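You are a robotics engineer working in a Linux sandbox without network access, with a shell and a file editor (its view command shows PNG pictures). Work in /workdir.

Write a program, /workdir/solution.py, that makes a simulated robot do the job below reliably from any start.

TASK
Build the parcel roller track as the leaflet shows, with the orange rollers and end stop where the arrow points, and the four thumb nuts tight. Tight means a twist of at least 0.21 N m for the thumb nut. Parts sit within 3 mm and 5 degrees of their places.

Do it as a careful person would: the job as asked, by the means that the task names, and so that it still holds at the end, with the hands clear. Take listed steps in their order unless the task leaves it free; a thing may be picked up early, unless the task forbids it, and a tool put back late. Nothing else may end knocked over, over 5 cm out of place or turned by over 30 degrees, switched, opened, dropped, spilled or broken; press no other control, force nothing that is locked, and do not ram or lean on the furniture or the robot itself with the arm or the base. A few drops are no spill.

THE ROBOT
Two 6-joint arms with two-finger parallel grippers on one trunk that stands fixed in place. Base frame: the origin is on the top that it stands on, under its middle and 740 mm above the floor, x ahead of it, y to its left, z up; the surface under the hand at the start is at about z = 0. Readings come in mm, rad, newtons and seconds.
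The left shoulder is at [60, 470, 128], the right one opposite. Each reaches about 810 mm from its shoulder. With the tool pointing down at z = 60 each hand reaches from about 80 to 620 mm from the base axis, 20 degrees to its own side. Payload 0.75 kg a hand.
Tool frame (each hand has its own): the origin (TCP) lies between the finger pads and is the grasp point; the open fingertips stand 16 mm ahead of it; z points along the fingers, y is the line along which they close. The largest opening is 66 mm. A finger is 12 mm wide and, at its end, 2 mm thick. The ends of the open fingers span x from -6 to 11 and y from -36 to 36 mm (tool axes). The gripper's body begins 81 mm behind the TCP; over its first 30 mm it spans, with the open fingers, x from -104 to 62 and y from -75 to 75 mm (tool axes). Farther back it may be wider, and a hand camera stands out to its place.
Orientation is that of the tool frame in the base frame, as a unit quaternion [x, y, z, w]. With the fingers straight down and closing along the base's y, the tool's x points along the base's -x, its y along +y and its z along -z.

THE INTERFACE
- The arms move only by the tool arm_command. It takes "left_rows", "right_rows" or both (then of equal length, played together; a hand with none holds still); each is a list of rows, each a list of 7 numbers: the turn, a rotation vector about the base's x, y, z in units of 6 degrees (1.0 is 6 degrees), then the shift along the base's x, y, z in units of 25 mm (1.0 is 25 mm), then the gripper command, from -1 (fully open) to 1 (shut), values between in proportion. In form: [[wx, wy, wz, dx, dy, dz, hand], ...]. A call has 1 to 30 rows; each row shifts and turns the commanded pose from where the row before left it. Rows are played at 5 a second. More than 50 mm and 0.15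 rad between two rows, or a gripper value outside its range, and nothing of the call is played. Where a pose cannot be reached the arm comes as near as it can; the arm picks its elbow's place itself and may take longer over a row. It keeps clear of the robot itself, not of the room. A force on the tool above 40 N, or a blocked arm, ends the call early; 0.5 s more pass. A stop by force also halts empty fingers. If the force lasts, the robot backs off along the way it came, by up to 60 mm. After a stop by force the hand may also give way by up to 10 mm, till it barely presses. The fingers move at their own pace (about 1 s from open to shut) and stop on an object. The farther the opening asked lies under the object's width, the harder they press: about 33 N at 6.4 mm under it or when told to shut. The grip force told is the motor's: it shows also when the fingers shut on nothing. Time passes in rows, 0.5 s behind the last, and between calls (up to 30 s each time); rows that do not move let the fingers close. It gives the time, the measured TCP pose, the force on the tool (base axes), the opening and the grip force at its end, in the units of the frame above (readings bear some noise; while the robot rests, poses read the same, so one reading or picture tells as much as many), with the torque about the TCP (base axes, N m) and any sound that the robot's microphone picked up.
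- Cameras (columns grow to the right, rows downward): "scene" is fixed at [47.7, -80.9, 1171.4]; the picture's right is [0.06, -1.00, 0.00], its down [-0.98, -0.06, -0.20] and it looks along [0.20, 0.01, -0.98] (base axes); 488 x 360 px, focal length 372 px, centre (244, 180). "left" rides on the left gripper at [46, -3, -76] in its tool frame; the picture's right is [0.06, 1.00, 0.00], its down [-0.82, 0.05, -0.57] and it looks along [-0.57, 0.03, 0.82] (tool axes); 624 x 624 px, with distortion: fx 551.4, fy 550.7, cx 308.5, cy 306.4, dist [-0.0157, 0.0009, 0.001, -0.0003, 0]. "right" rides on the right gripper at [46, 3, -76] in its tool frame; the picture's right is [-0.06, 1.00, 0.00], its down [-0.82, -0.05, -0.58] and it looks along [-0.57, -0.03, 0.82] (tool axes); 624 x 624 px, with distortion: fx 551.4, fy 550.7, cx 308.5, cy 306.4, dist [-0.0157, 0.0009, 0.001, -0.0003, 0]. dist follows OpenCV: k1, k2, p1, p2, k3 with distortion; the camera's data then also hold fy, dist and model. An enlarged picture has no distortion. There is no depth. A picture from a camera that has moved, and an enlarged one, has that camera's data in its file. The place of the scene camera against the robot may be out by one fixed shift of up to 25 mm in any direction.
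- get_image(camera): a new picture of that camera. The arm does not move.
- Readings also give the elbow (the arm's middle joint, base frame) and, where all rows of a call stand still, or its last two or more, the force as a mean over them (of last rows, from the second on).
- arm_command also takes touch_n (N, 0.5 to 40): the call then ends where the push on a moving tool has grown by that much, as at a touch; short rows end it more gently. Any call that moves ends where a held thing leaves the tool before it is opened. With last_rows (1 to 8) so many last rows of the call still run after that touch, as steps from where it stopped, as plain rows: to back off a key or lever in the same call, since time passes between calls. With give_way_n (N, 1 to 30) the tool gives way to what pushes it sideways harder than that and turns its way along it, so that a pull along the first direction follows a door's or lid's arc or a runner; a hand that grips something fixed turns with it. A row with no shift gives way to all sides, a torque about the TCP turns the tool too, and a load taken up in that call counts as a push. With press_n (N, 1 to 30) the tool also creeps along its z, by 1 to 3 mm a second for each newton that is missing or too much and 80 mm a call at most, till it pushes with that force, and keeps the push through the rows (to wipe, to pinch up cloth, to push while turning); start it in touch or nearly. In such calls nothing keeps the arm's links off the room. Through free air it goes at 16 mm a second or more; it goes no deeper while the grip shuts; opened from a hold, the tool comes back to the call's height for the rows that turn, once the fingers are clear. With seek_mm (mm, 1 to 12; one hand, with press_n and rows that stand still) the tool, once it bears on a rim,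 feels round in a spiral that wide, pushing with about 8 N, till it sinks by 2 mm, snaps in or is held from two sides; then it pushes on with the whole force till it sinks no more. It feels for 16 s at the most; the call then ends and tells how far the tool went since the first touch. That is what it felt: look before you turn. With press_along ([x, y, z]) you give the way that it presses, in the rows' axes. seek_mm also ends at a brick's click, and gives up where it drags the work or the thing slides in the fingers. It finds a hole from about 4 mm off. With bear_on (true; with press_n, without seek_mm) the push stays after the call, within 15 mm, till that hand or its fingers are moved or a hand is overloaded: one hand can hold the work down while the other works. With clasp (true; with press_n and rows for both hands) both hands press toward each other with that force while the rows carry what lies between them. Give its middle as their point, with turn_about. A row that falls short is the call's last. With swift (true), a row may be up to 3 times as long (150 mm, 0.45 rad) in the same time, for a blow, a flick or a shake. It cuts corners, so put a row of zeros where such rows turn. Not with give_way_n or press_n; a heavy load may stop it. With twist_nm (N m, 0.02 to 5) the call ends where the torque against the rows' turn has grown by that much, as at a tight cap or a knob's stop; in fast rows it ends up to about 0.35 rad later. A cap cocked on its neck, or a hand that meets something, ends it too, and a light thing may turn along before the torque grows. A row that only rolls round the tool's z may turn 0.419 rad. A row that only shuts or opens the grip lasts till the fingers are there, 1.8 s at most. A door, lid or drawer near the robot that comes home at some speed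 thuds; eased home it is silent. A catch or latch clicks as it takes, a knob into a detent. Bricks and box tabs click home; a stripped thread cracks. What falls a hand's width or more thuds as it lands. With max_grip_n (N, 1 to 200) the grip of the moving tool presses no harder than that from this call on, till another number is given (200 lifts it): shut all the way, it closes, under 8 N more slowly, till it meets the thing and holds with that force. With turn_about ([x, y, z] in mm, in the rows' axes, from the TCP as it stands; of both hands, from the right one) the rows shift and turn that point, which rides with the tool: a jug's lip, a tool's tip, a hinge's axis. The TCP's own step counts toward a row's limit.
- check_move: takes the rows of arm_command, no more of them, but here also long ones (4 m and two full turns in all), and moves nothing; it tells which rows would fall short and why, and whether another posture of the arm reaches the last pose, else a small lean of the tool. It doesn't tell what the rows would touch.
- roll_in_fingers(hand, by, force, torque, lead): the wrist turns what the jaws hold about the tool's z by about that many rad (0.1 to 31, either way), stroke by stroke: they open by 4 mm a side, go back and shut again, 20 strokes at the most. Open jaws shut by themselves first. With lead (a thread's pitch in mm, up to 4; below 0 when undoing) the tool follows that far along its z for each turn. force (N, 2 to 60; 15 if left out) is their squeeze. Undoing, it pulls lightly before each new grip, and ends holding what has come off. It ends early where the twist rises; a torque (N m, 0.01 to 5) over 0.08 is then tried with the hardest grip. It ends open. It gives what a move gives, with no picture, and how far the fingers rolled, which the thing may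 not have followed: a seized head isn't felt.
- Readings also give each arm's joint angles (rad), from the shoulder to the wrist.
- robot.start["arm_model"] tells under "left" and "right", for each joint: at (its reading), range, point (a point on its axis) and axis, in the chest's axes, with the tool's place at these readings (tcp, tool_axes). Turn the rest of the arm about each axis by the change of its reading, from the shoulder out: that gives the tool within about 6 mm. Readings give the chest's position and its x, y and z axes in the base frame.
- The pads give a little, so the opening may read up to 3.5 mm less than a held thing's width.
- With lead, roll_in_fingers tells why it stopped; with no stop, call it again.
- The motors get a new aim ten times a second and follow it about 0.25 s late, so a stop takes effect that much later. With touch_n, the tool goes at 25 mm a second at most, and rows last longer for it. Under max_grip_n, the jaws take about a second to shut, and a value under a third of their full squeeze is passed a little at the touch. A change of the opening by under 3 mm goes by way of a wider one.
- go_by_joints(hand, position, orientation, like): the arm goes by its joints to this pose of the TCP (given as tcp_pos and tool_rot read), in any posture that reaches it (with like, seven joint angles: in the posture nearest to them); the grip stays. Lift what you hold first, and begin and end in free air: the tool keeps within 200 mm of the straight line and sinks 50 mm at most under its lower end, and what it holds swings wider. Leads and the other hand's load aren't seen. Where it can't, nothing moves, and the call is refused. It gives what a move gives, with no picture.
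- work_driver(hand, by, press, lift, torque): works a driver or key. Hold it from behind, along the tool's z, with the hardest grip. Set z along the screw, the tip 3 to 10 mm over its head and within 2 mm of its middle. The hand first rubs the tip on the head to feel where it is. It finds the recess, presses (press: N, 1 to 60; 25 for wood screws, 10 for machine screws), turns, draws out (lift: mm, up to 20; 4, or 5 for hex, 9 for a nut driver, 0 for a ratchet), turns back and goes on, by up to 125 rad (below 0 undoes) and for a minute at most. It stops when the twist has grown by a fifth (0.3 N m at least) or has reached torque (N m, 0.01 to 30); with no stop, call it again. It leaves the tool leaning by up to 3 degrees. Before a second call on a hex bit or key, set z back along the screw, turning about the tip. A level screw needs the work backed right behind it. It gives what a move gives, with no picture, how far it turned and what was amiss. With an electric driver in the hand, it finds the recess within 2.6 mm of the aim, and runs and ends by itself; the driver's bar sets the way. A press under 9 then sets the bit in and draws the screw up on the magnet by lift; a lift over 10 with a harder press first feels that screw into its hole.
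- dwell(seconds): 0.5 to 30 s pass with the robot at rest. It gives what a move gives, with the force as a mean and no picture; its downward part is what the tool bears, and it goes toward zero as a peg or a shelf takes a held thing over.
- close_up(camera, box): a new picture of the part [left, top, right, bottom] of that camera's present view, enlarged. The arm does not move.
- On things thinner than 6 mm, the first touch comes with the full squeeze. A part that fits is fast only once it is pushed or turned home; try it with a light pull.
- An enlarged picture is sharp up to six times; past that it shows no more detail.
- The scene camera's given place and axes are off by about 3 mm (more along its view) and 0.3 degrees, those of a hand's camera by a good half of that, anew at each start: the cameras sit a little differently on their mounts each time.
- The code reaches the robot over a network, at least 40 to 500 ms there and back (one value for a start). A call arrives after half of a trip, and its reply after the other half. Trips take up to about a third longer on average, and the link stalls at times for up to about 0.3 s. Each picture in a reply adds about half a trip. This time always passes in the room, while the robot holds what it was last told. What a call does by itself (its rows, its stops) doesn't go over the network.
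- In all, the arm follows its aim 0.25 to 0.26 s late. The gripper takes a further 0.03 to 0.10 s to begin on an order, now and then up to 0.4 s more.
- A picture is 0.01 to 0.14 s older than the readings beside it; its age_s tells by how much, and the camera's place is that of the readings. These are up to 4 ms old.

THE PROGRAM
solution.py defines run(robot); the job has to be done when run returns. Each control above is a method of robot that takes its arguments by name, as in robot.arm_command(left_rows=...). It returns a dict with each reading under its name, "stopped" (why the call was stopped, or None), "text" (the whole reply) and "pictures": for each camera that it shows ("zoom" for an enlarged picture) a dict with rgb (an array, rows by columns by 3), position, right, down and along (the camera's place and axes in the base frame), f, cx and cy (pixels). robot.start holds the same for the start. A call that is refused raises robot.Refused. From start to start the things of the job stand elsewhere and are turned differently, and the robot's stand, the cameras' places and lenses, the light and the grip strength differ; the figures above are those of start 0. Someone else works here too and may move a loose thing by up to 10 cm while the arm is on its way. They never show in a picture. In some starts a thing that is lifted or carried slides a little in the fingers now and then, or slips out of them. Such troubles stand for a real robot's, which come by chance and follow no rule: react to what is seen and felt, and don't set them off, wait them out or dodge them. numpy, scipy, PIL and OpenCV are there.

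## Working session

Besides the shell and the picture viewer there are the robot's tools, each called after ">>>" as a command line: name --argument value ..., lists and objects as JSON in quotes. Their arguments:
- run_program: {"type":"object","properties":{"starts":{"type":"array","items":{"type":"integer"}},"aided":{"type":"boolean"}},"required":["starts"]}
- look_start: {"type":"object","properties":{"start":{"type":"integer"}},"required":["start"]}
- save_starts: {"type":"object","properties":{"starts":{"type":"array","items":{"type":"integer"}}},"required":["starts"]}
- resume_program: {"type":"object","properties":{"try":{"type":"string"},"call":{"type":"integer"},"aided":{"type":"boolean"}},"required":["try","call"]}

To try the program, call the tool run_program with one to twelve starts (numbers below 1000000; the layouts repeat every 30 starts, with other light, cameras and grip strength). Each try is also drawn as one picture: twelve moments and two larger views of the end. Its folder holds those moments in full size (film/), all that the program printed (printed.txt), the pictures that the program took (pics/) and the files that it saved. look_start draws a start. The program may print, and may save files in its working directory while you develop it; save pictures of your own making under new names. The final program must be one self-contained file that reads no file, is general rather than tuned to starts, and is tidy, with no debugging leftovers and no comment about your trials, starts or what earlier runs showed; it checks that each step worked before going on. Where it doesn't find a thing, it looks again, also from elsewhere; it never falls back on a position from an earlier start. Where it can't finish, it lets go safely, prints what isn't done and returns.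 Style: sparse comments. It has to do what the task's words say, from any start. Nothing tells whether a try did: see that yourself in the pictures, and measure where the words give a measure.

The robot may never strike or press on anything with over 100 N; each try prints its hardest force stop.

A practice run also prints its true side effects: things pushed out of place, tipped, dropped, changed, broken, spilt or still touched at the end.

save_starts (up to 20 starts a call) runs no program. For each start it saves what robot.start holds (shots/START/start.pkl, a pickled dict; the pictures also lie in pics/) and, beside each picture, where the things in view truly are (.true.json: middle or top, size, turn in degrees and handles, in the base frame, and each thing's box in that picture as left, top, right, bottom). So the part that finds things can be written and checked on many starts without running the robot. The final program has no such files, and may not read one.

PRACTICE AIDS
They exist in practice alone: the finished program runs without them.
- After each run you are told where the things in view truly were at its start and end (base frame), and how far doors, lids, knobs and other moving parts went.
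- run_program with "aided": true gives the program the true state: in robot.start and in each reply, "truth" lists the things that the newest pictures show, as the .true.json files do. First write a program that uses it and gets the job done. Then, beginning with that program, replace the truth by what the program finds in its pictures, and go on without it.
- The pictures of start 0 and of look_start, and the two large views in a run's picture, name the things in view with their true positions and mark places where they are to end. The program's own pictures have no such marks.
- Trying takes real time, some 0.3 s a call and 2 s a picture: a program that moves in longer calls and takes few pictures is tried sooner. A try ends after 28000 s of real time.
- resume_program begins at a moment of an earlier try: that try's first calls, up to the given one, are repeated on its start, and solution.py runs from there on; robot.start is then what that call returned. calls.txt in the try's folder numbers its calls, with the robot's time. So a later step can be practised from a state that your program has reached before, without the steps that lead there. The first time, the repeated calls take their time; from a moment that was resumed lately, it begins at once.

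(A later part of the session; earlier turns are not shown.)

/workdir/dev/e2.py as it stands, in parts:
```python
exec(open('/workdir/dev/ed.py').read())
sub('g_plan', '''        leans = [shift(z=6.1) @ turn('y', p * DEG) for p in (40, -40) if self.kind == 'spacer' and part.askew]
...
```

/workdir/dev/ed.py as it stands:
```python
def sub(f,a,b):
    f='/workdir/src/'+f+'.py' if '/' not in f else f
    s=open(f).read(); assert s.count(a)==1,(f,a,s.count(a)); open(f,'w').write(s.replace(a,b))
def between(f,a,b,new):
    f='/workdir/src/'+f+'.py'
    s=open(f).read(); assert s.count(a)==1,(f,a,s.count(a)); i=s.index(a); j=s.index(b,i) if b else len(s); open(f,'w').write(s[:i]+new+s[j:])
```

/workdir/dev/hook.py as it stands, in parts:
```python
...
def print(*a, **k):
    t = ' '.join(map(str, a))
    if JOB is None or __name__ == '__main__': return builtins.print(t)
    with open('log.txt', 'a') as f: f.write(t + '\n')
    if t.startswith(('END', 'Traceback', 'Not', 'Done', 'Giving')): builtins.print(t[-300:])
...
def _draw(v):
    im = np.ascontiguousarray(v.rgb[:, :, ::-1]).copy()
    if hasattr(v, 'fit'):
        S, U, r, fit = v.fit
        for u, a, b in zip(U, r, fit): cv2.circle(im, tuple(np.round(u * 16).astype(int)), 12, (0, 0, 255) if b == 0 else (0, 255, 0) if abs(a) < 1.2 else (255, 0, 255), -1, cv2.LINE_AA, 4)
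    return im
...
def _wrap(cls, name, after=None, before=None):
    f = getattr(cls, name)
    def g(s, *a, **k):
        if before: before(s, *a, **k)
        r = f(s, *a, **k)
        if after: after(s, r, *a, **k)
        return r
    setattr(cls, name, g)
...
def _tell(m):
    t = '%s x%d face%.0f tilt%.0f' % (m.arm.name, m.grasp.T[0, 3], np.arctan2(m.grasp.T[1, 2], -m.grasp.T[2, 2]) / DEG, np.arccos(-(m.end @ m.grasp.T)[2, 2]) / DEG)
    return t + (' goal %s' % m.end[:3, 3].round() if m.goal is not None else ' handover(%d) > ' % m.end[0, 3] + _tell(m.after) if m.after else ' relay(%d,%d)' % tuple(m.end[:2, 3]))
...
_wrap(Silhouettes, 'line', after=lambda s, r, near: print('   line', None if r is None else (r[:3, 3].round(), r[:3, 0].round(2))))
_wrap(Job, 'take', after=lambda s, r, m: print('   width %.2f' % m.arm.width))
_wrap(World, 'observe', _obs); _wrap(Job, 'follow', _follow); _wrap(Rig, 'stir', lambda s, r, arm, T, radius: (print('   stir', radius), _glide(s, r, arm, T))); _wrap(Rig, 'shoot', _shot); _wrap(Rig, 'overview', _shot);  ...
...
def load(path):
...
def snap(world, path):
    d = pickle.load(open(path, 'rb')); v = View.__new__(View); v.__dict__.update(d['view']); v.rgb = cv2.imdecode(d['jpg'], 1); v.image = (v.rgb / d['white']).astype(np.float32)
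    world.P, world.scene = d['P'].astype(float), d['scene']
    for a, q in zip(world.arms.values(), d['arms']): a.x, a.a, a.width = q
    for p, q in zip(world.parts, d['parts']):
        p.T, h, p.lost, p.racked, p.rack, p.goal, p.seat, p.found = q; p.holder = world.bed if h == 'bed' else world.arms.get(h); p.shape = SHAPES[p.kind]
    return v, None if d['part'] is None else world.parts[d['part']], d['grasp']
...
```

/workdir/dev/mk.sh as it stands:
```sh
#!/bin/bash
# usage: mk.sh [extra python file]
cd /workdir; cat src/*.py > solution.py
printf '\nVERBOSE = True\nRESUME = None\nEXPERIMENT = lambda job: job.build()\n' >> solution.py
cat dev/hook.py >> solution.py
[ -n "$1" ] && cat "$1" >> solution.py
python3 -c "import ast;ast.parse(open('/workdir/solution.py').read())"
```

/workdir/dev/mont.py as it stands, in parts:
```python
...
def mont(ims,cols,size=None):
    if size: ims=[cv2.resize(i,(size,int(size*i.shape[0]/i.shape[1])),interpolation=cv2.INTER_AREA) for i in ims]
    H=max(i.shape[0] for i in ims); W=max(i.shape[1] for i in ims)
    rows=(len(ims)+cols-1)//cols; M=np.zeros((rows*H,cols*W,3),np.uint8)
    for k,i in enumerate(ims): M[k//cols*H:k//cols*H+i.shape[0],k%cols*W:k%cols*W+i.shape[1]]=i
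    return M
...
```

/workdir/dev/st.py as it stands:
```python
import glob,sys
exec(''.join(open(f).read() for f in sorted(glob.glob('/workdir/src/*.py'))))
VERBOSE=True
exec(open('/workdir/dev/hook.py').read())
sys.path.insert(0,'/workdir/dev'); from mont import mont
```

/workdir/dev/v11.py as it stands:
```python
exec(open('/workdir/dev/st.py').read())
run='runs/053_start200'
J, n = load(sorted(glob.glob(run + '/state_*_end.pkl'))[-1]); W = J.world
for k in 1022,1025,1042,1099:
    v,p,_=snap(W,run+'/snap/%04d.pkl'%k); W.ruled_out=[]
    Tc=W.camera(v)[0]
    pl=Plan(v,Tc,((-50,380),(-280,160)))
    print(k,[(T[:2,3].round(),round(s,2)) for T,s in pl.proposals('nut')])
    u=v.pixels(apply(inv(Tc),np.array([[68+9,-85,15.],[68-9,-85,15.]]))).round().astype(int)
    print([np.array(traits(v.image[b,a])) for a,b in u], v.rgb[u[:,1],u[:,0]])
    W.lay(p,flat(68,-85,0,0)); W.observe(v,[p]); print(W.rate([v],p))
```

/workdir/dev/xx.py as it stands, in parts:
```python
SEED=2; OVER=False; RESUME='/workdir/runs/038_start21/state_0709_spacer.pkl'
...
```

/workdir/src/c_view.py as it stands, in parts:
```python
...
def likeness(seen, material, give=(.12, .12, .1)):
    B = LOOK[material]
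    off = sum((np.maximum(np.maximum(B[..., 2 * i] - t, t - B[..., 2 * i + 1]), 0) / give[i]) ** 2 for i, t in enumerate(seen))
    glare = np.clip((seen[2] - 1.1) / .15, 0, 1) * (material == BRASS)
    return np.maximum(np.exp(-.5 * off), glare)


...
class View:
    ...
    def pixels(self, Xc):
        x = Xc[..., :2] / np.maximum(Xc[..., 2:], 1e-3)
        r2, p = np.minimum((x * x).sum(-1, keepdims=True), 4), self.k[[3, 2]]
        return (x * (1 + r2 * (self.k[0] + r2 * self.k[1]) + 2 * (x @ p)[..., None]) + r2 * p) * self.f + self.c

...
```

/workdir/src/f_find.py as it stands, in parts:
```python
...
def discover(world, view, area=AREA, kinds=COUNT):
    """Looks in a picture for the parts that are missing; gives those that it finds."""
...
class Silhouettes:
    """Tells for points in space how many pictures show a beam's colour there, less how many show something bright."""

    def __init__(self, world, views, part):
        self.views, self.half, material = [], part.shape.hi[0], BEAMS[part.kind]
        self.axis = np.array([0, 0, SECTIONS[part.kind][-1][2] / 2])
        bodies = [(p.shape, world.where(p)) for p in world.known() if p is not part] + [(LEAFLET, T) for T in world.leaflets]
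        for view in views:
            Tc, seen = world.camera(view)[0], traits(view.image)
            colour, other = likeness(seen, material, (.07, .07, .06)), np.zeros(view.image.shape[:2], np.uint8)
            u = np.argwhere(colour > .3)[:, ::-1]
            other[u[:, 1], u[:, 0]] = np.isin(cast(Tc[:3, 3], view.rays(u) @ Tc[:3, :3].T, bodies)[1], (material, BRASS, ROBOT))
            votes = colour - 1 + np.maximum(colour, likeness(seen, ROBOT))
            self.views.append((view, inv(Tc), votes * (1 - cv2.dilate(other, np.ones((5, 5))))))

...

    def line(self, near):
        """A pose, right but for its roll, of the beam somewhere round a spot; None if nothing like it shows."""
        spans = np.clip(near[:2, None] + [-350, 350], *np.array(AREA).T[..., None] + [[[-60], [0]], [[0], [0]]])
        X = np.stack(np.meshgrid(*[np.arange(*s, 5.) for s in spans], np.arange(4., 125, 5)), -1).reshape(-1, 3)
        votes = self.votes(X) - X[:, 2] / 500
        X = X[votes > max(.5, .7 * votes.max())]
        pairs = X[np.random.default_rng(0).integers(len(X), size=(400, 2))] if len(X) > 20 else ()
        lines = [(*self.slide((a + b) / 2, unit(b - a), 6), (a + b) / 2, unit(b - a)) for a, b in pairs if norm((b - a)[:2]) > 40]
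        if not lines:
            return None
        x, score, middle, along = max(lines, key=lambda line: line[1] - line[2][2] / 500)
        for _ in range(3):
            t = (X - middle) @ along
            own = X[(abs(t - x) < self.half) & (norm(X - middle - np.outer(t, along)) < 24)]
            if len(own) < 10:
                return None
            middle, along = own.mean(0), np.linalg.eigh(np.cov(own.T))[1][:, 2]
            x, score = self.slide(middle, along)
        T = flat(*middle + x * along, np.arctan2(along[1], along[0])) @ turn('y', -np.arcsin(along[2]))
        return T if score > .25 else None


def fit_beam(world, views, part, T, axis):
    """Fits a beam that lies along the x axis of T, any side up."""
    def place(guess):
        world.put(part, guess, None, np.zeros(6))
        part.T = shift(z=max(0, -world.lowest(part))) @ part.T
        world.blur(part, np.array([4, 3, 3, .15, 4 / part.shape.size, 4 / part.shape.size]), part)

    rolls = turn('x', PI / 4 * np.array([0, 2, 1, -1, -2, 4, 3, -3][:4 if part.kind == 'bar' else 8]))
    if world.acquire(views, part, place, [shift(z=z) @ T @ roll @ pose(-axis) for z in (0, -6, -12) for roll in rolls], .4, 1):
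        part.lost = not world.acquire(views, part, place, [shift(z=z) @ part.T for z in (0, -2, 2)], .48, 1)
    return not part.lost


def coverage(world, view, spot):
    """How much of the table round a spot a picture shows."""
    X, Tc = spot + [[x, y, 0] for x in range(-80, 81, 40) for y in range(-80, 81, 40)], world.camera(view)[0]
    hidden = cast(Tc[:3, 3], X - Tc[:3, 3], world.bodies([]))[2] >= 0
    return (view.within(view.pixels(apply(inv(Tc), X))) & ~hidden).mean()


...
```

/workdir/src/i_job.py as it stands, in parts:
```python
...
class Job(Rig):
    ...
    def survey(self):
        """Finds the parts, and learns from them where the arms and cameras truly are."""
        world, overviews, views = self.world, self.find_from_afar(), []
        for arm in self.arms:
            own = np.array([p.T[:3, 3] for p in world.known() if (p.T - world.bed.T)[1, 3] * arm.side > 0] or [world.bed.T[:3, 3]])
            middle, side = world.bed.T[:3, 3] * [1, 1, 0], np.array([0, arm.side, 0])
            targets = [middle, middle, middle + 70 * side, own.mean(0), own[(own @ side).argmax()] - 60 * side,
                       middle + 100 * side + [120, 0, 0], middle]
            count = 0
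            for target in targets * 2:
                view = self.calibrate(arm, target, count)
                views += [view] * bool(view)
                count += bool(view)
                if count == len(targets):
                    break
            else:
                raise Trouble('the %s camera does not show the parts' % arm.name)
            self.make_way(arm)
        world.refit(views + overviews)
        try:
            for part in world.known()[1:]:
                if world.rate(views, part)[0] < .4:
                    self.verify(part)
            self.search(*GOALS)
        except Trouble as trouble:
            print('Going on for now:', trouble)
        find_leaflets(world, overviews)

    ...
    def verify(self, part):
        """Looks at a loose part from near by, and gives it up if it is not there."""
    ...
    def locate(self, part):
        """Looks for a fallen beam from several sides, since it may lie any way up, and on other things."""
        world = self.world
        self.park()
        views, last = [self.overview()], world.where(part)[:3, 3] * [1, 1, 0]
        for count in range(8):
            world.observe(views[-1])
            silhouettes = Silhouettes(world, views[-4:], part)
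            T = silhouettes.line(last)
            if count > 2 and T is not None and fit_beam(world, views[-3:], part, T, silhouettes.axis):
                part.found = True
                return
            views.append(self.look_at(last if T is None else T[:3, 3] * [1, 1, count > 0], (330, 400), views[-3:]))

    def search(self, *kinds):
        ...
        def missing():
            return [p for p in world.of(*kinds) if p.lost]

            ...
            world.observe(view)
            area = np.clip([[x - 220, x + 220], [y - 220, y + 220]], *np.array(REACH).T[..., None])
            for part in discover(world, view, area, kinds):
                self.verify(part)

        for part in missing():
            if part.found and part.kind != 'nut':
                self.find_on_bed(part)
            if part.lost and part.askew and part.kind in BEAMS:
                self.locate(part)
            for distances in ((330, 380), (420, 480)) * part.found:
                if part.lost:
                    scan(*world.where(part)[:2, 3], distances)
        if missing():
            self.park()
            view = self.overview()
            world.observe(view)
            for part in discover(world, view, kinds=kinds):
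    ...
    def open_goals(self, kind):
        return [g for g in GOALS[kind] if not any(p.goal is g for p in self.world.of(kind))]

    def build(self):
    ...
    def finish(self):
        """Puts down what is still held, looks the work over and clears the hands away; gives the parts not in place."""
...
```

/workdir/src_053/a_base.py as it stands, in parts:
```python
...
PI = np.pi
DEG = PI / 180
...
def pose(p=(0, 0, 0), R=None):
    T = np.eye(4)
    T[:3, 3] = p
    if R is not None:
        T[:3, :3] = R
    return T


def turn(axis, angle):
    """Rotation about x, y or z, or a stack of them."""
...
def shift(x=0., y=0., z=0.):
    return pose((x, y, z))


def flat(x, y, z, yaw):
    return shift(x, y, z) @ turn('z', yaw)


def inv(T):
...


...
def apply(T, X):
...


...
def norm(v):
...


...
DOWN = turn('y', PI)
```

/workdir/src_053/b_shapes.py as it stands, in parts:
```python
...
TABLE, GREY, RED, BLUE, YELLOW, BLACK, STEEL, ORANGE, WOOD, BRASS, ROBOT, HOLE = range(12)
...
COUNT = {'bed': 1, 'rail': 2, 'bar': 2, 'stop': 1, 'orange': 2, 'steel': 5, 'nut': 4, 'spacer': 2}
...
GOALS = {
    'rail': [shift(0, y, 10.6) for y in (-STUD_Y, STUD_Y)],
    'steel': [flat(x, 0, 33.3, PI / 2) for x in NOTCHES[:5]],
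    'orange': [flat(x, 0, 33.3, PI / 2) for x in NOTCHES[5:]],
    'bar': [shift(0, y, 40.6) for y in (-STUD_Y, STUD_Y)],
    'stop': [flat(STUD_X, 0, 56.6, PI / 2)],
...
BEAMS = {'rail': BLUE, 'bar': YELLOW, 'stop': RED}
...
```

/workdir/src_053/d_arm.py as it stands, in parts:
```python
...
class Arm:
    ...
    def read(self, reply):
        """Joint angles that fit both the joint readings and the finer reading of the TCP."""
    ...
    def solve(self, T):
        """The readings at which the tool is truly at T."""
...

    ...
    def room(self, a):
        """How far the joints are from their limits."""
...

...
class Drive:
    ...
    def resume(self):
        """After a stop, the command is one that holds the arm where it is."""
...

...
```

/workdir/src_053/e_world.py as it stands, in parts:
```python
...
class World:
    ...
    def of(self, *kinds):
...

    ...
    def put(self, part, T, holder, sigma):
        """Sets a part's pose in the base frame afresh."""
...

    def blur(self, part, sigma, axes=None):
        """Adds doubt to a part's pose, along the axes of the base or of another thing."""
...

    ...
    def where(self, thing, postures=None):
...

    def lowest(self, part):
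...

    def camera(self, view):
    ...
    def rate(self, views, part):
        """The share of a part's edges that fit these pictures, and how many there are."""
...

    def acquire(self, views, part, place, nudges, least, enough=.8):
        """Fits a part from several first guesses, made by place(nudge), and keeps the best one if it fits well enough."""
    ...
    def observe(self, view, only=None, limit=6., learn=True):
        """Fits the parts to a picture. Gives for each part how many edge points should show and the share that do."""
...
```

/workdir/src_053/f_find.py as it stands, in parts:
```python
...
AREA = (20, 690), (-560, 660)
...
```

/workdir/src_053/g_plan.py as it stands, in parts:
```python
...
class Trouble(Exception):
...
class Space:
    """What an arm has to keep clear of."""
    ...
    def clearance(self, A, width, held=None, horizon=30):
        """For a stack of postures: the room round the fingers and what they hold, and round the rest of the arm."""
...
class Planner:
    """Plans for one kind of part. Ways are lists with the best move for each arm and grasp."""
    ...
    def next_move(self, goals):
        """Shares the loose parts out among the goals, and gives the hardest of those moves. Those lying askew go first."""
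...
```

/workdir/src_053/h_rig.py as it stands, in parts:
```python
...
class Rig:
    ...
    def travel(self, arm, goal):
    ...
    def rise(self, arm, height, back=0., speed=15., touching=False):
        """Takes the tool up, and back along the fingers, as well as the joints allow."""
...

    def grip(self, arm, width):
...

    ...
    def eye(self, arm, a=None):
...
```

```bash
cd /workdir && python3 - <<'E'
exec(open('/workdir/dev/ed.py').read())
sub('c_view', "np.clip((seen[2] - 1.1) / .15, 0, 1)", "np.clip((seen[2] - 1.08) / .12, 0, 1)")
E
python3 dev/v11.py | grep -v "^ \|^\[arr" | cut -c1-150
cat > dev/v12.py <<'E'
# discover on the first overviews of recorded runs: compare with the poses known after the survey
exec(open('/workdir/dev/st.py').read())
for run in sorted(glob.glob('runs/05[23]_*')+glob.glob('runs/040_*')):
    st=sorted(glob.glob(run + '/state_*_rail.pkl'))
    if not st: continue
    J, n = load(st[0]); W = J.world
    true={k:[p.T[:2,3].copy() for p in W.of(k) if not p.lost] for k in COUNT}
    f=sorted(glob.glob(run+'/v*_s.jpg'))[0]; k=int(f[-10:-6])
    v,_,_=snap(W,run+'/snap/%04d.pkl'%k); W.ruled_out=[]; W.leaflets=[]
    found=discover(W,v)
    bad=[(p.kind,p.T[:2,3].round()) for p in found if min([norm(p.T[:2,3]-t) for t in true[p.kind]],default=99)>45]
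    print(run[5:], len(found), [p.kind for p in W.parts if p.lost], bad)
E
time python3 dev/v12.py
```

```text
1022 [(array([ 68., -86.]), np.float64(0.64)), (array([262., -38.]), np.float64(0.46)), (array([294., -36.]), np.float64(0.4)), (array([235., -68.]), 
(np.float64(0.602152828451813), np.float64(49.0))
1025 [(array([ 68., -85.]), np.float64(0.66)), (array([366., -42.]), np.float64(0.56)), (array([262., -38.]), np.float64(0.56)), (array([260.,   0.]),
(np.float64(0.4720660710701659), np.float64(49.0))
1042 [(array([ 68., -85.]), np.float64(0.77)), (array([240.,  56.]), np.float64(0.58))]
(np.float64(0.4989928447776743), np.float64(33.0))
1099 [(array([ 68., -85.]), np.float64(0.83)), (array([190., -43.]), np.float64(0.75)), (array([346., -14.]), np.float64(0.51)), (array([211., -20.]),
(np.float64(0.930183774632703), np.float64(49.0))
040_start120 0 [] []
040_start121 0 [] []
040_start122 0 [] []
040_start123 0 [] []
040_start124 0 [] []
040_start126 0 [] []
040_start127 0 ['spacer'] []
040_start128 1 ['rail', 'steel', 'nut', 'nut', 'nut'] []
040_start129 0 ['spacer', 'spacer'] []
040_start130 0 ['rail', 'orange', 'steel', 'spacer'] []
040_start131 0 ['spacer'] []
052_start1004 18 ['bar'] []
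052_start1031 8 ['rail', 'rail', 'bar', 'bar', 'steel', 'steel', 'nut', 'nut', 'nut', 'spacer', 'spacer'] [('orange', array([ 341., -444.]))]
052_start1043 12 ['bar', 'steel', 'steel', 'nut', 'nut', 'nut', 'nut'] []
052_start1086 15 ['stop', 'nut', 'nut', 'nut'] []
052_start1148 17 ['rail', 'spacer'] [('nut', array([377., -69.]))]
052_start125 17 ['orange', 'steel'] []
053_start192 19 [] []
053_start193 18 ['spacer'] []
053_start194 19 [] []
053_start195 19 [] []
053_start196 19 [] []
053_start197 19 [] []
053_start198 19 [] []
053_start199 19 [] []
053_start200 19 [] []
053_start201 19 [] []
053_start202 19 [] []
053_start203 19 [] []
real	1m12.083s
user	1m9.483s
sys	0m0.267s
```

```bash
cd /workdir && python3 - <<'E'
exec(open('/workdir/dev/ed.py').read())
sub('f_find', '''    """Tells for points in space how many pictures show a beam's colour there, less how many show something bright."""

    def __init__(self, world, views, part):
        self.views, self.half, material = [], part.shape.hi[0], BEAMS[part.kind]
''', '''    """Tells for points in space how many pictures show a part's colour there, less how many show something bright."""

    def __init__(self, world, views, part):
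        self.views, self.half, material = [], part.shape.hi[0], BEAMS.get(part.kind, BRASS)
        alike = material, YELLOW if material == BRASS else BRASS, ROBOT
''')
sub('f_find', "bodies)[1], (material, BRASS, ROBOT))", "bodies)[1], alike)")
sub('f_find', '''    def line(self, near):
        """A pose, right but for its roll, of the beam somewhere round a spot; None if nothing like it shows."""
        spans = np.clip(near[:2, None] + [-350, 350], *np.array(AREA).T[..., None] + [[[-60], [0]], [[0], [0]]])
        X = np.stack(np.meshgrid(*[np.arange(*s, 5.) for s in spans], np.arange(4., 125, 5)), -1).reshape(-1, 3)
        votes = self.votes(X) - X[:, 2] / 500
        X = X[votes > max(.5, .7 * votes.max())]
''', '''    def cloud(self, near):
        """The points round a spot that get most votes."""
        spans = np.clip(near[:2, None] + [-350, 350], *np.array(REACH).T[..., None])
        X = np.stack(np.meshgrid(*[np.arange(*s, 5.) for s in spans], np.arange(4., 125, 5)), -1).reshape(-1, 3)
        votes = self.votes(X) - X[:, 2] / 500
        return X[votes > max(.5, .7 * votes.max())]

    def lump(self, near):
        """The middle of the nut, as a pose; None if nothing like it shows."""
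        X = self.cloud(near)
        if not len(X):
            return None
        score = np.mean([self.votes(X + d) for d in 8 * np.r_[np.eye(3), -np.eye(3)]], 0)
        best = X[np.argmax(score - X[:, 2] / 300 - norm(X - near) / 1000)]
        return pose(X[norm(X - best) < 18].mean(0))

    def line(self, near):
        """A pose of the beam, right but for its roll; None if nothing like it shows."""
        X = self.cloud(near)
''')
between('f_find', "def fit_beam(", "def coverage(", '''def fit_loose(world, views, part, T, axis):
    """Fits a beam that lies along the x axis of T, or a nut that lies at T, any side up."""
    beam = part.kind in BEAMS
    tilt = 4 / part.shape.size

    def place(guess):
        world.put(part, guess, None, np.zeros(6))
        part.T = shift(z=max(0, -world.lowest(part))) @ part.T
        world.blur(part, np.array([4, 3, 3, .15 if beam else tilt, tilt, tilt]), part)

    if beam:
        turns = turn('x', PI / 4 * np.array([0, 2, 1, -1, -2, 4, 3, -3][:4 if part.kind == 'bar' else 8]))
    else:
        turns = turn('z', 2.4 * np.arange(50)) @ turn('y', np.arccos(np.linspace(1, -1, 50)))
    guesses = [shift(z=z) @ T @ R @ pose(-axis) for z in (0, -6, -12)[:3 if beam else 1] for R in turns]
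    if world.acquire(views, part, place, guesses, .4, 1):
        part.lost = not world.acquire(views, part, place, [shift(z=z) @ part.T for z in (0, -2, 2)], .48 if beam else .55, 1)
    return not part.lost


''')
sub('i_job', '''"""Looks for a fallen beam from several sides''', '''"""Looks for a fallen beam or nut from several sides''')
sub('i_job', "T = silhouettes.line(last)", "T = silhouettes.line(last) if part.kind in BEAMS else silhouettes.lump(last)")
sub('i_job', "fit_beam(world", "fit_loose(world")
sub('i_job', """                self.verify(part)
            spots = np.array(""", """                self.verify(part)
            for part in missing():
                if part.askew and part.kind == 'nut':
                    self.locate(part)
            spots = np.array(""")
s=open('dev/hook.py').read()
s=s.replace("_wrap(Job, 'take', after","_wrap(Silhouettes, 'lump', after=lambda s, r, near: print('   lump', None if r is None else r[:3, 3].round()))\n_wrap(Job, 'take', after")
open('dev/hook.py','w').write(s)
E
grep -n "fit_beam" -r dev/hook.py src; ls runs/039_start21/snap | tr '\n' ' '; grep -n "DROP\|Trying\|^==" runs/039_start21/log.txt | head -40; ls runs/039_start21/*.pkl
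```

```text
0712.pkl 0715.pkl 0718.pkl 0721.pkl 0724.pkl 0745.pkl 0751.pkl 0752.pkl 0758.pkl 0759.pkl 0762.pkl 0763.pkl 0767.pkl 0771.pkl 0774.pkl 0782.pkl 0787.pkl 0788.pkl 0792.pkl 0793.pkl 0796.pkl 0797.pkl 0802.pkl 0805.pkl 0808.pkl 0814.pkl 0822.pkl 0823.pkl 0895.pkl 0898.pkl 0901.pkl 0906.pkl 0919.pkl 0922.pkl 0932.pkl 0936.pkl 0939.pkl 0942.pkl 0945.pkl 0948.pkl 0951.pkl 0954.pkl 0957.pkl 0960.pkl 0963.pkl 0966.pkl 0969.pkl 0972.pkl 0975.pkl 0978.pkl 0981.pkl 0984.pkl 0987.pkl 0990.pkl 0993.pkl 0996.pkl 0999.pkl 1002.pkl 1013.pkl 1017.pkl 1020.pkl 1024.pkl 1027.pkl 1030.pkl 1035.pkl 1038.pkl 1041.pkl 1044.pkl 1049.pkl 1052.pkl 1055.pkl 1060.pkl 1063.pkl 1066.pkl 1071.pkl 1074.pkl 1077.pkl 1082.pkl 1085.pkl 1088.pkl 1093.pkl 1096.pkl 1099.pkl 1104.pkl 1107.pkl 1110.pkl 1115.pkl 1118.pkl 1121.pkl 1126.pkl 1129.pkl 1132.pkl 1137.pkl 1140.pkl 1143.pkl 1148.pkl 1151.pkl 1154.pkl 1159.pkl 1162.pkl 1165.pkl 1170.pkl 1173.pkl 1176.pkl 1181.pkl 1184.pkl 1187.pkl 1192.pkl 1195.pkl 1198.pkl 1203.pkl 1206.pkl 1209.pkl 1214.pkl 1217.pkl 1220.pkl 1225.pkl 1228.pkl 1231.pkl 1236.pkl 1239.pkl 1242.pkl 1247.pkl 1250.pkl 1253.pkl 1256.pkl 1261.pkl 1264.pkl 1267.pkl 1272.pkl 1275.pkl 1278.pkl 1283.pkl 1286.pkl 1289.pkl 1294.pkl 1297.pkl 1300.pkl 1305.pkl 1308.pkl 1311.pkl 1316.pkl 1319.pkl 1322.pkl 1327.pkl 1330.pkl 1333.pkl 1338.pkl 1341.pkl 1344.pkl 1347.pkl 1352.pkl 1355.pkl 1358.pkl 1363.pkl 1366.pkl 1369.pkl 1372.pkl 1377.pkl 1380.pkl 1383.pkl 1388.pkl 1391.pkl 1394.pkl 1397.pkl 1402.pkl 1405.pkl 1408.pkl 1413.pkl 1416.pkl 1419.pkl 1424.pkl 1427.pkl 1430.pkl 1435.pkl 1438.pkl 1441.pkl 1446.pkl 1449.pkl 1452.pkl 1457.pkl 1460.pkl 1463.pkl 1468.pkl 1471.pkl 1474.pkl 1479.pkl 1482.pkl 1485.pkl 1490.pkl 1493.pkl 1496.pkl 1501.pkl 1504.pkl 1507.pkl 1512.pkl 1515.pkl 1518.pkl 1523.pkl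 1526.pkl 1529.pkl 1534.pkl 1537.pkl 1540.pkl 1545.pkl 1548.pkl 1551.pkl 1556.pkl 1559.pkl 1562.pkl 1567.pkl 1570.pkl 1573.pkl 1578.pkl 1581.pkl 1584.pkl 1589.pkl 1592.pkl 1595.pkl 1600.pkl 1603.pkl 1606.pkl 1611.pkl 1614.pkl 1617.pkl 1:== spacer call 709 t 0 lost ['spacer']
57:== spacer call 767 t 1117 lost []
87:== nut call 802 t 1164 lost []
138:== nut call 895 t 1328 lost []
149:DROP nut [450.  57. 135.] tilt 31
151:Trying again: dropped for practice
154:== nut call 916 t 1359 lost ['nut']
189:Trying again: a thumb nut is not to be found
190:== nut call 1004 t 1496 lost ['nut']
202:Trying again: no arm can bring a thumb nut to its place
203:== nut call 1032 t 1548 lost []
210:Trying again: no arm can bring a thumb nut to its place
211:== nut call 1046 t 1569 lost []
217:Trying again: no arm can bring a thumb nut to its place
218:== nut call 1057 t 1585 lost []
224:Trying again: no arm can bring a thumb nut to its place
225:== nut call 1068 t 1601 lost []
231:Trying again: no arm can bring a thumb nut to its place
232:== nut call 1079 t 1617 lost []
237:Trying again: no arm can bring a thumb nut to its place
238:== nut call 1090 t 1634 lost []
243:Trying again: no arm can bring a thumb nut to its place
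244:== nut call 1101 t 1650 lost []
249:Trying again: no arm can bring a thumb nut to its place
250:== nut call 1112 t 1666 lost []
255:Trying again: no arm can bring a thumb nut to its place
256:== nut call 1123 t 1683 lost []
261:Trying again: no arm can bring a thumb nut to its place
262:== nut call 1134 t 1699 lost []
267:Trying again: no arm can bring a thumb nut to its place
268:== nut call 1145 t 1716 lost []
273:Trying again: no arm can bring a thumb nut to its place
274:== nut call 1156 t 1733 lost []
279:Trying again: no arm can bring a thumb nut to its place
280:== nut call 1167 t 1749 lost []
285:Trying again: no arm can bring a thumb nut to its place
286:== nut call 1178 t 1766 lost []
291:Trying again: no arm can bring a thumb nut to its place
292:== nut call 1189 t 1782 lost []
298:Trying again: no arm can bring a thumb nut to its place
runs/039_start21/moves.pkl
runs/039_start21/state_0709_spacer.pkl
runs/039_start21/state_0767_spacer.pkl
runs/039_start21/state_0802_nut.pkl
runs/039_start21/state_0895_nut.pkl
runs/039_start21/state_0916_nut.pkl
runs/039_start21/state_1004_nut.pkl
runs/039_start21/state_1032_nut.pkl
runs/039_start21/state_1046_nut.pkl
runs/039_start21/state_1057_nut.pkl
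runs/039_start21/state_1068_nut.pkl
runs/039_start21/state_1079_nut.pkl
runs/039_start21/state_1090_nut.pkl
runs/039_start21/state_1101_nut.pkl
runs/039_start21/state_1112_nut.pkl
runs/039_start21/state_1123_nut.pkl
runs/039_start21/state_1134_nut.pkl
runs/039_start21/state_1145_nut.pkl
runs/039_start21/state_1156_nut.pkl
runs/039_start21/state_1167_nut.pkl
runs/039_start21/state_1178_nut.pkl
runs/039_start21/state_1189_nut.pkl
runs/039_start21/state_1200_nut.pkl
runs/039_start21/state_1211_nut.pkl
runs/039_start21/state_1222_nut.pkl
runs/039_start21/state_1233_nut.pkl
runs/039_start21/state_1244_nut.pkl
runs/039_start21/state_1258_nut.pkl
runs/039_start21/state_1269_nut.pkl
runs/039_start21/state_1280_nut.pkl
runs/039_start21/state_1291_nut.pkl
runs/039_start21/state_1302_nut.pkl
runs/039_start21/state_1313_nut.pkl
runs/039_start21/state_1324_nut.pkl
runs/039_start21/state_1335_nut.pkl
runs/039_start21/state_1349_nut.pkl
runs/039_start21/state_1360_nut.pkl
runs/039_start21/state_1374_nut.pkl
runs/039_start21/state_1385_nut.pkl
runs/039_start21/state_1399_nut.pkl
runs/039_start21/state_1410_nut.pkl
runs/039_start21/state_1421_nut.pkl
runs/039_start21/state_1432_nut.pkl
runs/039_start21/state_1443_nut.pkl
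runs/039_start21/state_1454_nut.pkl
runs/039_start21/state_1465_nut.pkl
runs/039_start21/state_1476_nut.pkl
runs/039_start21/state_1487_nut.pkl
runs/039_start21/state_1498_nut.pkl
runs/039_start21/state_1509_nut.pkl
runs/039_start21/state_1520_nut.pkl
runs/039_start21/state_1531_nut.pkl
runs/039_start21/state_1542_nut.pkl
runs/039_start21/state_1553_nut.pkl
runs/039_start21/state_1564_nut.pkl
runs/039_start21/state_1575_nut.pkl
runs/039_start21/state_1586_nut.pkl
runs/039_start21/state_1597_nut.pkl
runs/039_start21/state_1608_nut.pkl
runs/039_start21/state_1617_end.pkl
```

```bash
cd /workdir && cat > dev/v13.py <<'E'
exec(open('/workdir/dev/st.py').read())
run='runs/039_start21'
J, n = load(run+'/state_0916_nut.pkl'); W = J.world
ims=[]
for ks in (919,922,932),(922,932,1017,1020),(1013,1017,1020,1024),(1020,1024,1027,1030):
    views=[snap(W,run+'/snap/%04d.pkl'%k)[0] for k in ks]
    _,part,_=snap(W,run+'/snap/0919.pkl'); W.bed.holder=None
    last=W.where(part)[:3,3]*[1,1,0]; t0=time.time()
    S=Silhouettes(W,views,part); T=S.lump(last)
    ok=T is not None and fit_loose(W,views[-3:],part,T,S.axis)
    print(ks,ok,apply(part.T,part.shape.middle),part.T[:3,2],W.rate(views[-3:],part),'t %.1f'%(time.time()-t0))
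    if ok:
        part.found=True; part.askew=True
        for v in views[-3:]:
            W.observe(v,[part],learn=False); u=v.pixels(apply(inv(W.camera(v)[0]),part.T[:3,3])).astype(int)
            im=cv2.copyMakeBorder(_draw(v),70,70,70,70,0); ims.append(cv2.resize(im[u[1]:u[1]+140,u[0]:u[0]+140],(400,400)))
        for q in W.parts:
            if q.goal is not None: q.goal = min(GOALS[q.kind], key=lambda g: abs(g - q.goal).sum())
        try: m=Planner(W,'nut').next_move(J.open_goals('nut')); print(m.cost,_tell(m))
        except Trouble as e: print(e)
cv2.imwrite('view/a.png',mont(ims,3,400))
E
python3 dev/v13.py
```

```text
   lump [513.  56.  13.]
(919, 922, 932) True [518.41  55.12   9.73] [-0.38  0.02  0.92] (np.float64(0.7596321939843061), np.float64(116.0)) t 2.1
6.553534576817208 left x0 face0 tilt0 goal [142.  60.  69.]
   lump [514.  53.  11.]
(922, 932, 1017, 1020) True [518.79  54.7    9.75] [-0.4  -0.    0.92] (np.float64(0.6666757638200775), np.float64(101.0)) t 2.0
6.3654639930108905 left x0 face0 tilt0 goal [142.  60.  69.]
   lump [514.  54.  11.]
(1013, 1017, 1020, 1024) True [517.73  53.94  12.  ] [ 0.39 -0.24 -0.89] (np.float64(0.6203826715324254), np.float64(74.0)) t 2.3
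52.23674278060426 left x2 face180 tilt90 handover(250) > right x-6 face0 tilt30 relay(365,-120)
   lump [514.  53.   9.]
(1020, 1024, 1027, 1030) True [516.71  54.83  14.12] [ 0.43 -0.04 -0.9 ] (np.float64(0.8372027477801869), np.float64(74.0)) t 2.3
49.66113012142884 left x7 face180 tilt50 handover(320) > right x0 face0 tilt0 goal [-142.  -60.   69.]
```

View /workdir/view/a.png

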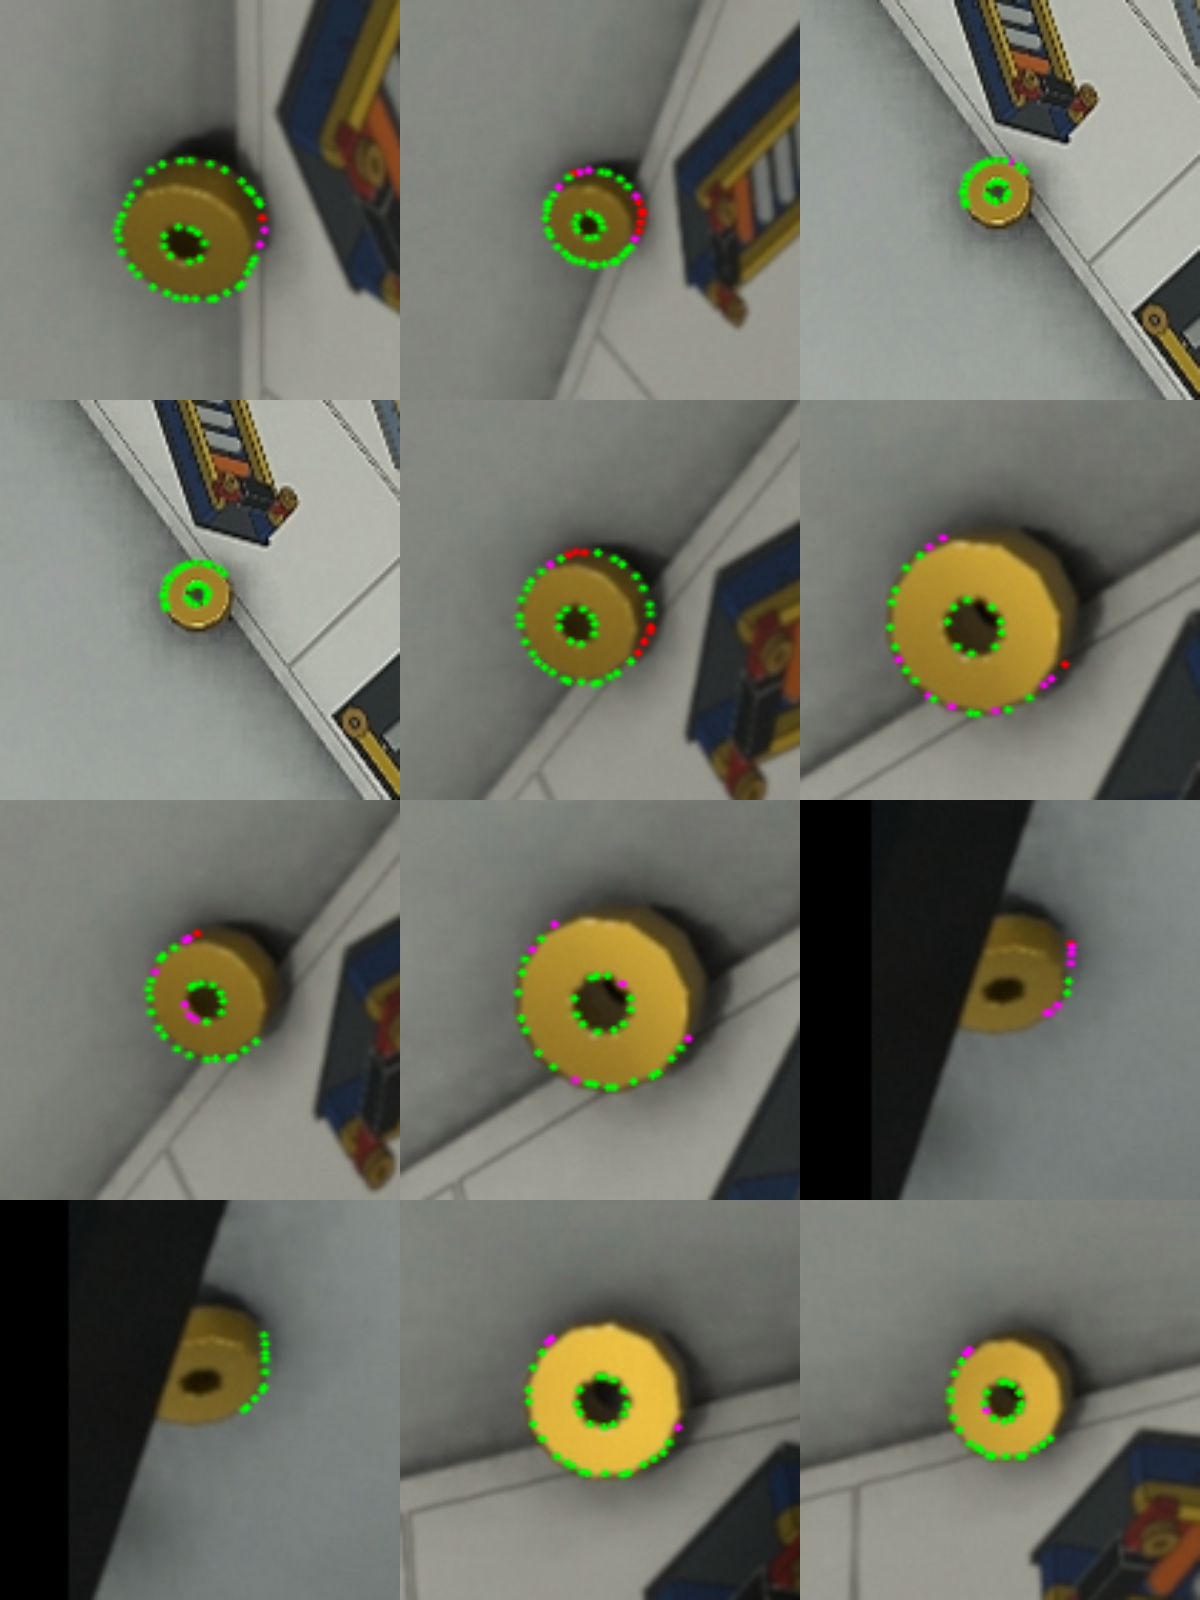

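```bash
cd /workdir && python3 - <<'E'
exec(open('/workdir/dev/ed.py').read())
sub('i_job', """            for part in missing():
                if part.askew and part.kind == 'nut':
                    self.locate(part)
""", "")
sub('i_job', "if part.lost and part.askew and part.kind in BEAMS:\n                self.locate", "if part.lost and part.askew and part.kind != 'spacer':\n                self.locate")
E
cat > dev/x11.py <<'E'

_pl, _st = Job.place, Job.step
_rng = np.random.default_rng(SEED); LAST = [None]
def _drop(s, move):
    part, arm = move.part, move.arm
    if arm.held and MODES and part.kind == KIND:
        mode = MODES.pop(0)
        space = Space(s.world, arm); bed = s.world.where(s.world.bed); foot = s.world.leaflets[1][0, 3]
        for _ in range(5000):
            p = np.r_[_rng.uniform(120, 560), _rng.uniform(-250, 300), _rng.uniform(70, 150)]
            d = abs(apply(inv(bed), p))[:2]
            where = 'over' if (d < [130, 60]).all() else 'edge' if (d < [190, 105]).all() and not (d < [170, 85]).all() else 'foot' if foot - 30 < p[0] < foot + 20 and abs(p[1] - s.world.leaflets[1][1, 3]) < 180 else 'free'
            T = flat(*p, _rng.uniform(0, 2 * PI)) @ turn('y', _rng.uniform(-1., 1.)) @ DOWN
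            a = arm.solve(T)
            if where == mode and arm.room(a) > .1 and min(space.clearance(a, 66)) > 15: break
        s.travel(arm, a); print('DROP', mode, part.kind, p.round(), 'tilt %.0f' % (np.arccos(-T[2, 2]) / DEG), 'call', s.robot.n)
        s.grip(arm, 60); s.rise(arm, 20); s.grip(arm, 0); LAST[0] = s.robot.n
        raise Trouble('dropped for practice')
    if arm.held and part.kind == KIND and STOP: raise KeyboardInterrupt('all drops recovered')
    _pl(s, move)
def _lim(s, kind):
    if s.robot.n > (LAST[0] or s.robot.n) + 220: raise KeyboardInterrupt('too long')
    _st(s, kind)
Job.place, Job.step = _drop, _lim
def EXPERIMENT(job):
    for arm in job.arms: arm.read(job.robot.start); arm.drive.resume()
    LAST[0] = job.robot.n
    job.build(); print('Left', job.finish())
E
(echo; echo "SEED=1; KIND='nut'; STOP=False; MODES=['edge','foot','edge','foot','over','over']; RESUME='/workdir/runs/053_start200/state_1019_nut.pkl'"; cat dev/x11.py) > dev/xx.py; dev/mk.sh dev/xx.py
```

```text
(no output)
```

>>> resume_program --try "053_start200" --call 1019

```text
start 200: the program ran to its end; ended at 2877 s after 840 calls; force stops 0; side effects: none; picture: runs/054_start200/film.png
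truly, at the start (base frame, mm): track bed middle [287.0, 64.0, 39.0], turned -87.0 degrees; notched rail middle [122.0, 212.0, 15.0], turned 92.0 degrees; guide bar middle [322.0, 298.0, 8.0], turned 14.0 degrees; spacer middle [416.0, 113.0, 6.0], turned 71.0 degrees; notched rail middle [423.0, -176.0, 15.0], turned 3.0 degrees; guide bar middle [381.0, -220.0, 8.0], turned 0.0 degrees; spacer middle [162.0, -65.0, 6.0], turned -43.0 degrees; end stop middle [481.0, 60.0, 12.0], turned 0.0 degrees; steel roller middle [257.0, 450.0, 24.0], turned 0.0 degrees; steel roller middle [257.0, -330.0, 24.0], turned 0.0 degrees; steel roller middle [369.0, 450.0, 24.0], turned 0.0 degrees; steel roller middle [371.0, -330.0, 24.0], turned 0.0 degrees; steel roller middle [425.0, 450.0, 24.0], turned 0.0 degrees; brake roller middle [315.0, 450.0, 24.0], turned 0.0 degrees; brake roller middle [313.0, -330.0, 24.0], turned 0.0 degrees; thumb nut middle [404.0, 174.0, 8.0], turned -75.0 degrees
truly, at the end (base frame, mm): track bed middle [287.0, 64.0, 39.0], turned -87.0 degrees; notched rail middle [347.0, 67.0, 26.0], turned -87.0 degrees; guide bar middle [347.0, 66.0, 49.0], turned -87.0 degrees; spacer middle [220.0, 203.0, 63.0], turned 24.0 degrees; notched rail middle [226.0, 61.0, 26.0], turned 93.0 degrees; guide bar middle [227.0, 61.0, 49.0], turned 93.0 degrees; end stop middle [293.0, -78.0, 69.0], turned -87.0 degrees; steel roller middle [281.0, 136.0, 33.0], turned 93.0 degrees; steel roller middle [284.0, 64.0, 33.0], turned 92.0 degrees; steel roller middle [280.0, 172.0, 33.0], turned 93.0 degrees; steel roller middle [288.0, 29.0, 33.0], turned -88.0 degrees; steel roller middle [282.0, 100.0, 33.0], turned 93.0 degrees; brake roller middle [288.0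, -8.0, 33.0], turned 92.0 degrees; brake roller middle [291.0, -44.0, 33.0], turned -87.0 degrees; thumb nut middle [220.0, 203.0, 76.0], turned 67.0 degrees; thumb nut middle [340.0, 208.0, 76.0], turned 70.0 degrees
XPERIMENT(JOB)
    ~~~~~~~~~~^^^^^
  File "solution.py", line 2614, in EXPERIMENT
    job.build(); print('Left', job.finish())
    ~~~~~~~~~^^
  File "solution.py", line 2391, in build
    raise Trouble('the %ss do not get into place' % NAMES[kind])
sol.Trouble: the thumb nuts do not get into place

END call 1859 t 2876.7 cpu 111 MB 272
```

```bash
cd /workdir; ls -l --time-style=full-iso runs/054_start200/state_*.pkl runs/054_start200/solution.py runs/054_start200/film.png | awk '{print $7,$9}' | cut -c1-8,19- | sed -n '1,4p;$p'; grep -nE "^(==|DROP|Try|  pick|  instead|   lump|   \[|   width|   acquire nut True)" runs/054_start200/log.txt | cut -c1-150 | head -150
```

```text
00:00:00 runs/054_start200/film.png
15:14:07 runs/054_start200/solution.py
16:06:09 runs/054_start200/state_1019_nut.pkl
16:07:47 runs/054_start200/state_1054_nut.pkl
16:43:15 runs/054_start200/state_1859_end.pkl
1:== nut call 1019 t 0 lost ['nut']
3:   lump [ 69. -84.  10.]
5:   lump [ 69. -85.  11.]
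7:   lump [ 69. -85.  13.]
9:   lump [ 68. -85.  13.]
10:   acquire nut True [ 68. -85.   0.]
11:   acquire nut True [ 68. -86.   0.]
12:  pick nut at [ 68. -86.   0.] cost 5.8: right x0 face0 tilt0 goal [142.  60.  69.]
16:Trying again: the thumb nut has to be taken another way
21:== nut call 1054 t 1605 lost []
22:  pick nut at [ 68. -86.   0.] cost 5.5: right x0 face0 tilt0 goal [142.  60.  69.]
28:   acquire nut True [ 68. -86.  -0.]
33:   width 25.20
50:DROP edge nut [186.  15. 142.] tilt 10 call 1086
51:   [1087] sound heard: thud
53:Trying again: dropped for practice
55:== nut call 1094 t 1662 lost ['nut']
57:   lump [196. -30.   9.]
59:   lump [267.   7.  10.]
61:   lump [259.  -8.  39.]
63:   lump [197. -33.  12.]
64:   acquire nut True [196. -34.   0.]
65:   acquire nut True [197. -34.  -0.]
66:  pick nut at [197. -34.  -0.] cost 13.7: right x-2 face0 tilt10 relay(140,-120)
69:   acquire nut True [196. -34.  -0.]
76:   width 24.90
100:== nut call 1154 t 1760 lost []
101:  pick nut at [ 140. -120.   -0.] cost 4.7: right x0 face0 tilt0 goal [142.  60.  69.]
107:   acquire nut True [ 141. -120.   -0.]
110:   width 26.90
115:   [1168] arm_command stopped=stopped in row 1 (right hand): the held thing left the tool | 
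116:Trying again: the right arm stopped in row 1 (right hand): the held thing left the tool; the commanded pose is now the measured one
122:== nut call 1177 t 1792 lost ['nut']
124:   lump [ 178. -138.   10.]
126:   lump [ 180. -138.   11.]
128:   lump [ 180. -138.   11.]
130:   lump [ 180. -138.   10.]
131:   acquire nut True [ 179. -138.   15.]
132:   acquire nut True [ 179. -138.   15.]
133:  pick nut at [ 179. -138.   15.] cost 52.5: right x-2 face180 tilt90 handover(250) > left x-6 face0 tilt30 relay(110,-165)
136:   acquire nut True [ 179. -138.   15.]
139:   acquire nut True [ 179. -138.   15.]
142:   width 25.30
160:  pick nut at [250.  -2. 170.] cost 13.1: left x-6 face0 tilt30 relay(110,-165)
167:   width 25.00
178:== nut call 1255 t 1922 lost []
179:  pick nut at [ 112. -165.   -0.] cost 4.7: right x0 face0 tilt0 goal [142.  60.  69.]
185:   acquire nut True [ 112. -165.    0.]
188:   width 25.00
205:DROP foot nut [537. -58. 130.] tilt 38 call 1284
207:Trying again: dropped for practice
209:== nut call 1292 t 1980 lost ['nut']
211:   lump [ 386. -146.   10.]
213:   lump [ 386. -146.    9.]
215:   lump [ 386. -146.   11.]
217:   lump [ 386. -146.   11.]
218:   acquire nut True [ 387. -145.   15.]
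219:   acquire nut True [ 387. -145.   15.]
220:  pick nut at [ 387. -145.   15.] cost 52.2: right x-2 face180 tilt90 handover(250) > left x-6 face0 tilt30 relay(110,-165)
231:   width 25.10
237:   [1332] arm_command stopped=stopped in row 3 (right hand): the held thing left the tool | 
238:Trying again: the right arm stopped in row 3 (right hand): the held thing left the tool; the commanded pose is now the measured one
243:== nut call 1340 t 2051 lost ['nut']
245:   lump [ 344. -147.    9.]
247:   lump [ 342. -150.   10.]
249:   lump [ 342. -150.   10.]
251:   lump [ 342. -151.   12.]
252:   acquire nut True [ 341. -150.    1.]
253:   acquire nut True [ 341. -150.    0.]
254:  pick nut at [ 341. -150.    0.] cost 4.7: right x0 face0 tilt0 goal [142.  60.  69.]
263:   width 26.80
280:DROP edge nut [ 258. -110.  130.] tilt 47 call 1388
281:   [1389] sound heard: thud
283:Trying again: dropped for practice
285:== nut call 1396 t 2132 lost ['nut']
287:   lump [ 183. -347.   10.]
289:   lump [ 182. -346.    9.]
291:   lump [ 181. -346.   11.]
293:   lump [ 181. -348.   11.]
294:   acquire nut True [ 181. -348.   15.]
295:   acquire nut True [ 181. -348.   15.]
296:  pick nut at [ 181. -348.   15.] cost 52.3: right x-2 face180 tilt90 handover(250) > left x-6 face0 tilt30 relay(110,-165)
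305:   width 25.00
323:  pick nut at [250.   1. 170.] cost 13.1: left x-6 face0 tilt30 relay(110,-165)
330:   width 25.40
341:   acquire nut True [ 111. -167.    0.]
342:== nut call 1474 t 2257 lost []
343:  pick nut at [ 111. -167.    0.] cost 4.7: right x0 face0 tilt0 goal [142.  60.  69.]
352:   width 26.70
364:   [1498] arm_command stopped=stopped in row 2 (right hand): the held thing left the tool | 
365:Trying again: the right arm stopped in row 2 (right hand): the held thing left the tool; the commanded pose is now the measured one
367:== nut call 1503 t 2303 lost ['nut']
369:   lump [ 166. -201.    9.]
371:   lump [ 167. -205.   14.]
373:   lump [ 168. -205.   13.]
375:   lump [ 168. -204.   13.]
376:   acquire nut True [ 167. -206.    0.]
377:   acquire nut True [ 166. -206.    0.]
378:  pick nut at [ 166. -206.    0.] cost 4.8: right x0 face0 tilt0 goal [142.  60.  69.]
384:   acquire nut True [ 166. -206.    0.]
387:   width 25.20
405:DROP foot nut [513.  -5. 104.] tilt 46 call 1553
407:Trying again: dropped for practice
409:== nut call 1561 t 2392 lost ['nut']
411:   lump [500. 148.  12.]
413:   lump [504. 154.   8.]
415:   lump [504. 153.   8.]
417:   lump [503. 153.   8.]
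418:   acquire nut True [504. 153.  15.]
419:   acquire nut True [504. 154.  15.]
420:  pick nut at [504. 154.  15.] cost 46.1: left x6 face180 tilt60 handover(250) > right x0 face0 tilt0 goal [142.  60.  69.]
429:   width 26.80
447:  pick nut at [249.  -1. 171.] cost 2.8: right x0 face0 tilt0 goal [142.  60.  69.]
455:   width 26.70
459:DROP over nut [277.  22.  96.] tilt 1 call 1633
461:Trying again: dropped for practice
463:== nut call 1641 t 2523 lost ['nut']
465:   lump [285.  24.   9.]
467:   lump [275.  -0.  40.]
469:   lump [274.  -1.  39.]
471:   lump [274.   1.  38.]
474:   lump [264.   2.  46.]
477:   lump [264.   2.  48.]
480:   lump [260.   2.  52.]
483:   lump [267. -11.  30.]
520:Trying again: the thumb nut is not to be found
521:== nut call 1768 t 2737 lost ['nut']
523:   lump [285.  24.   9.]
525:   lump [278.  -1.  39.]
527:   lump [279.  -2.  37.]
529:   lump [280.  -1.  37.]
532:   lump [276.   2.  32.]
533:   acquire nut True [279.  -2.  23.]
534:   acquire nut True [279.  -2.  23.]
537:Trying again: no arm can bring a thumb nut to its place
538:== nut call 1801 t 2798 lost []
541:Trying again: no arm can bring a thumb nut to its place
542:== nut call 1806 t 2805 lost []
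545:Trying again: no arm can bring a thumb nut to its place
546:== nut call 1811 t 2812 lost []
549:Trying again: no arm can bring a thumb nut to its place
550:== nut call 1816 t 2818 lost []
553:Trying again: no arm can bring a thumb nut to its place
554:== nut call 1821 t 2825 lost []
557:Trying again: no arm can bring a thumb nut to its place
558:== nut call 1826 t 2832 lost []
561:Trying again: no arm can bring a thumb nut to its place
562:== nut call 1831 t 2838 lost []
565:Trying again: no arm can bring a thumb nut to its place
566:== nut call 1836 t 2845 lost []
```

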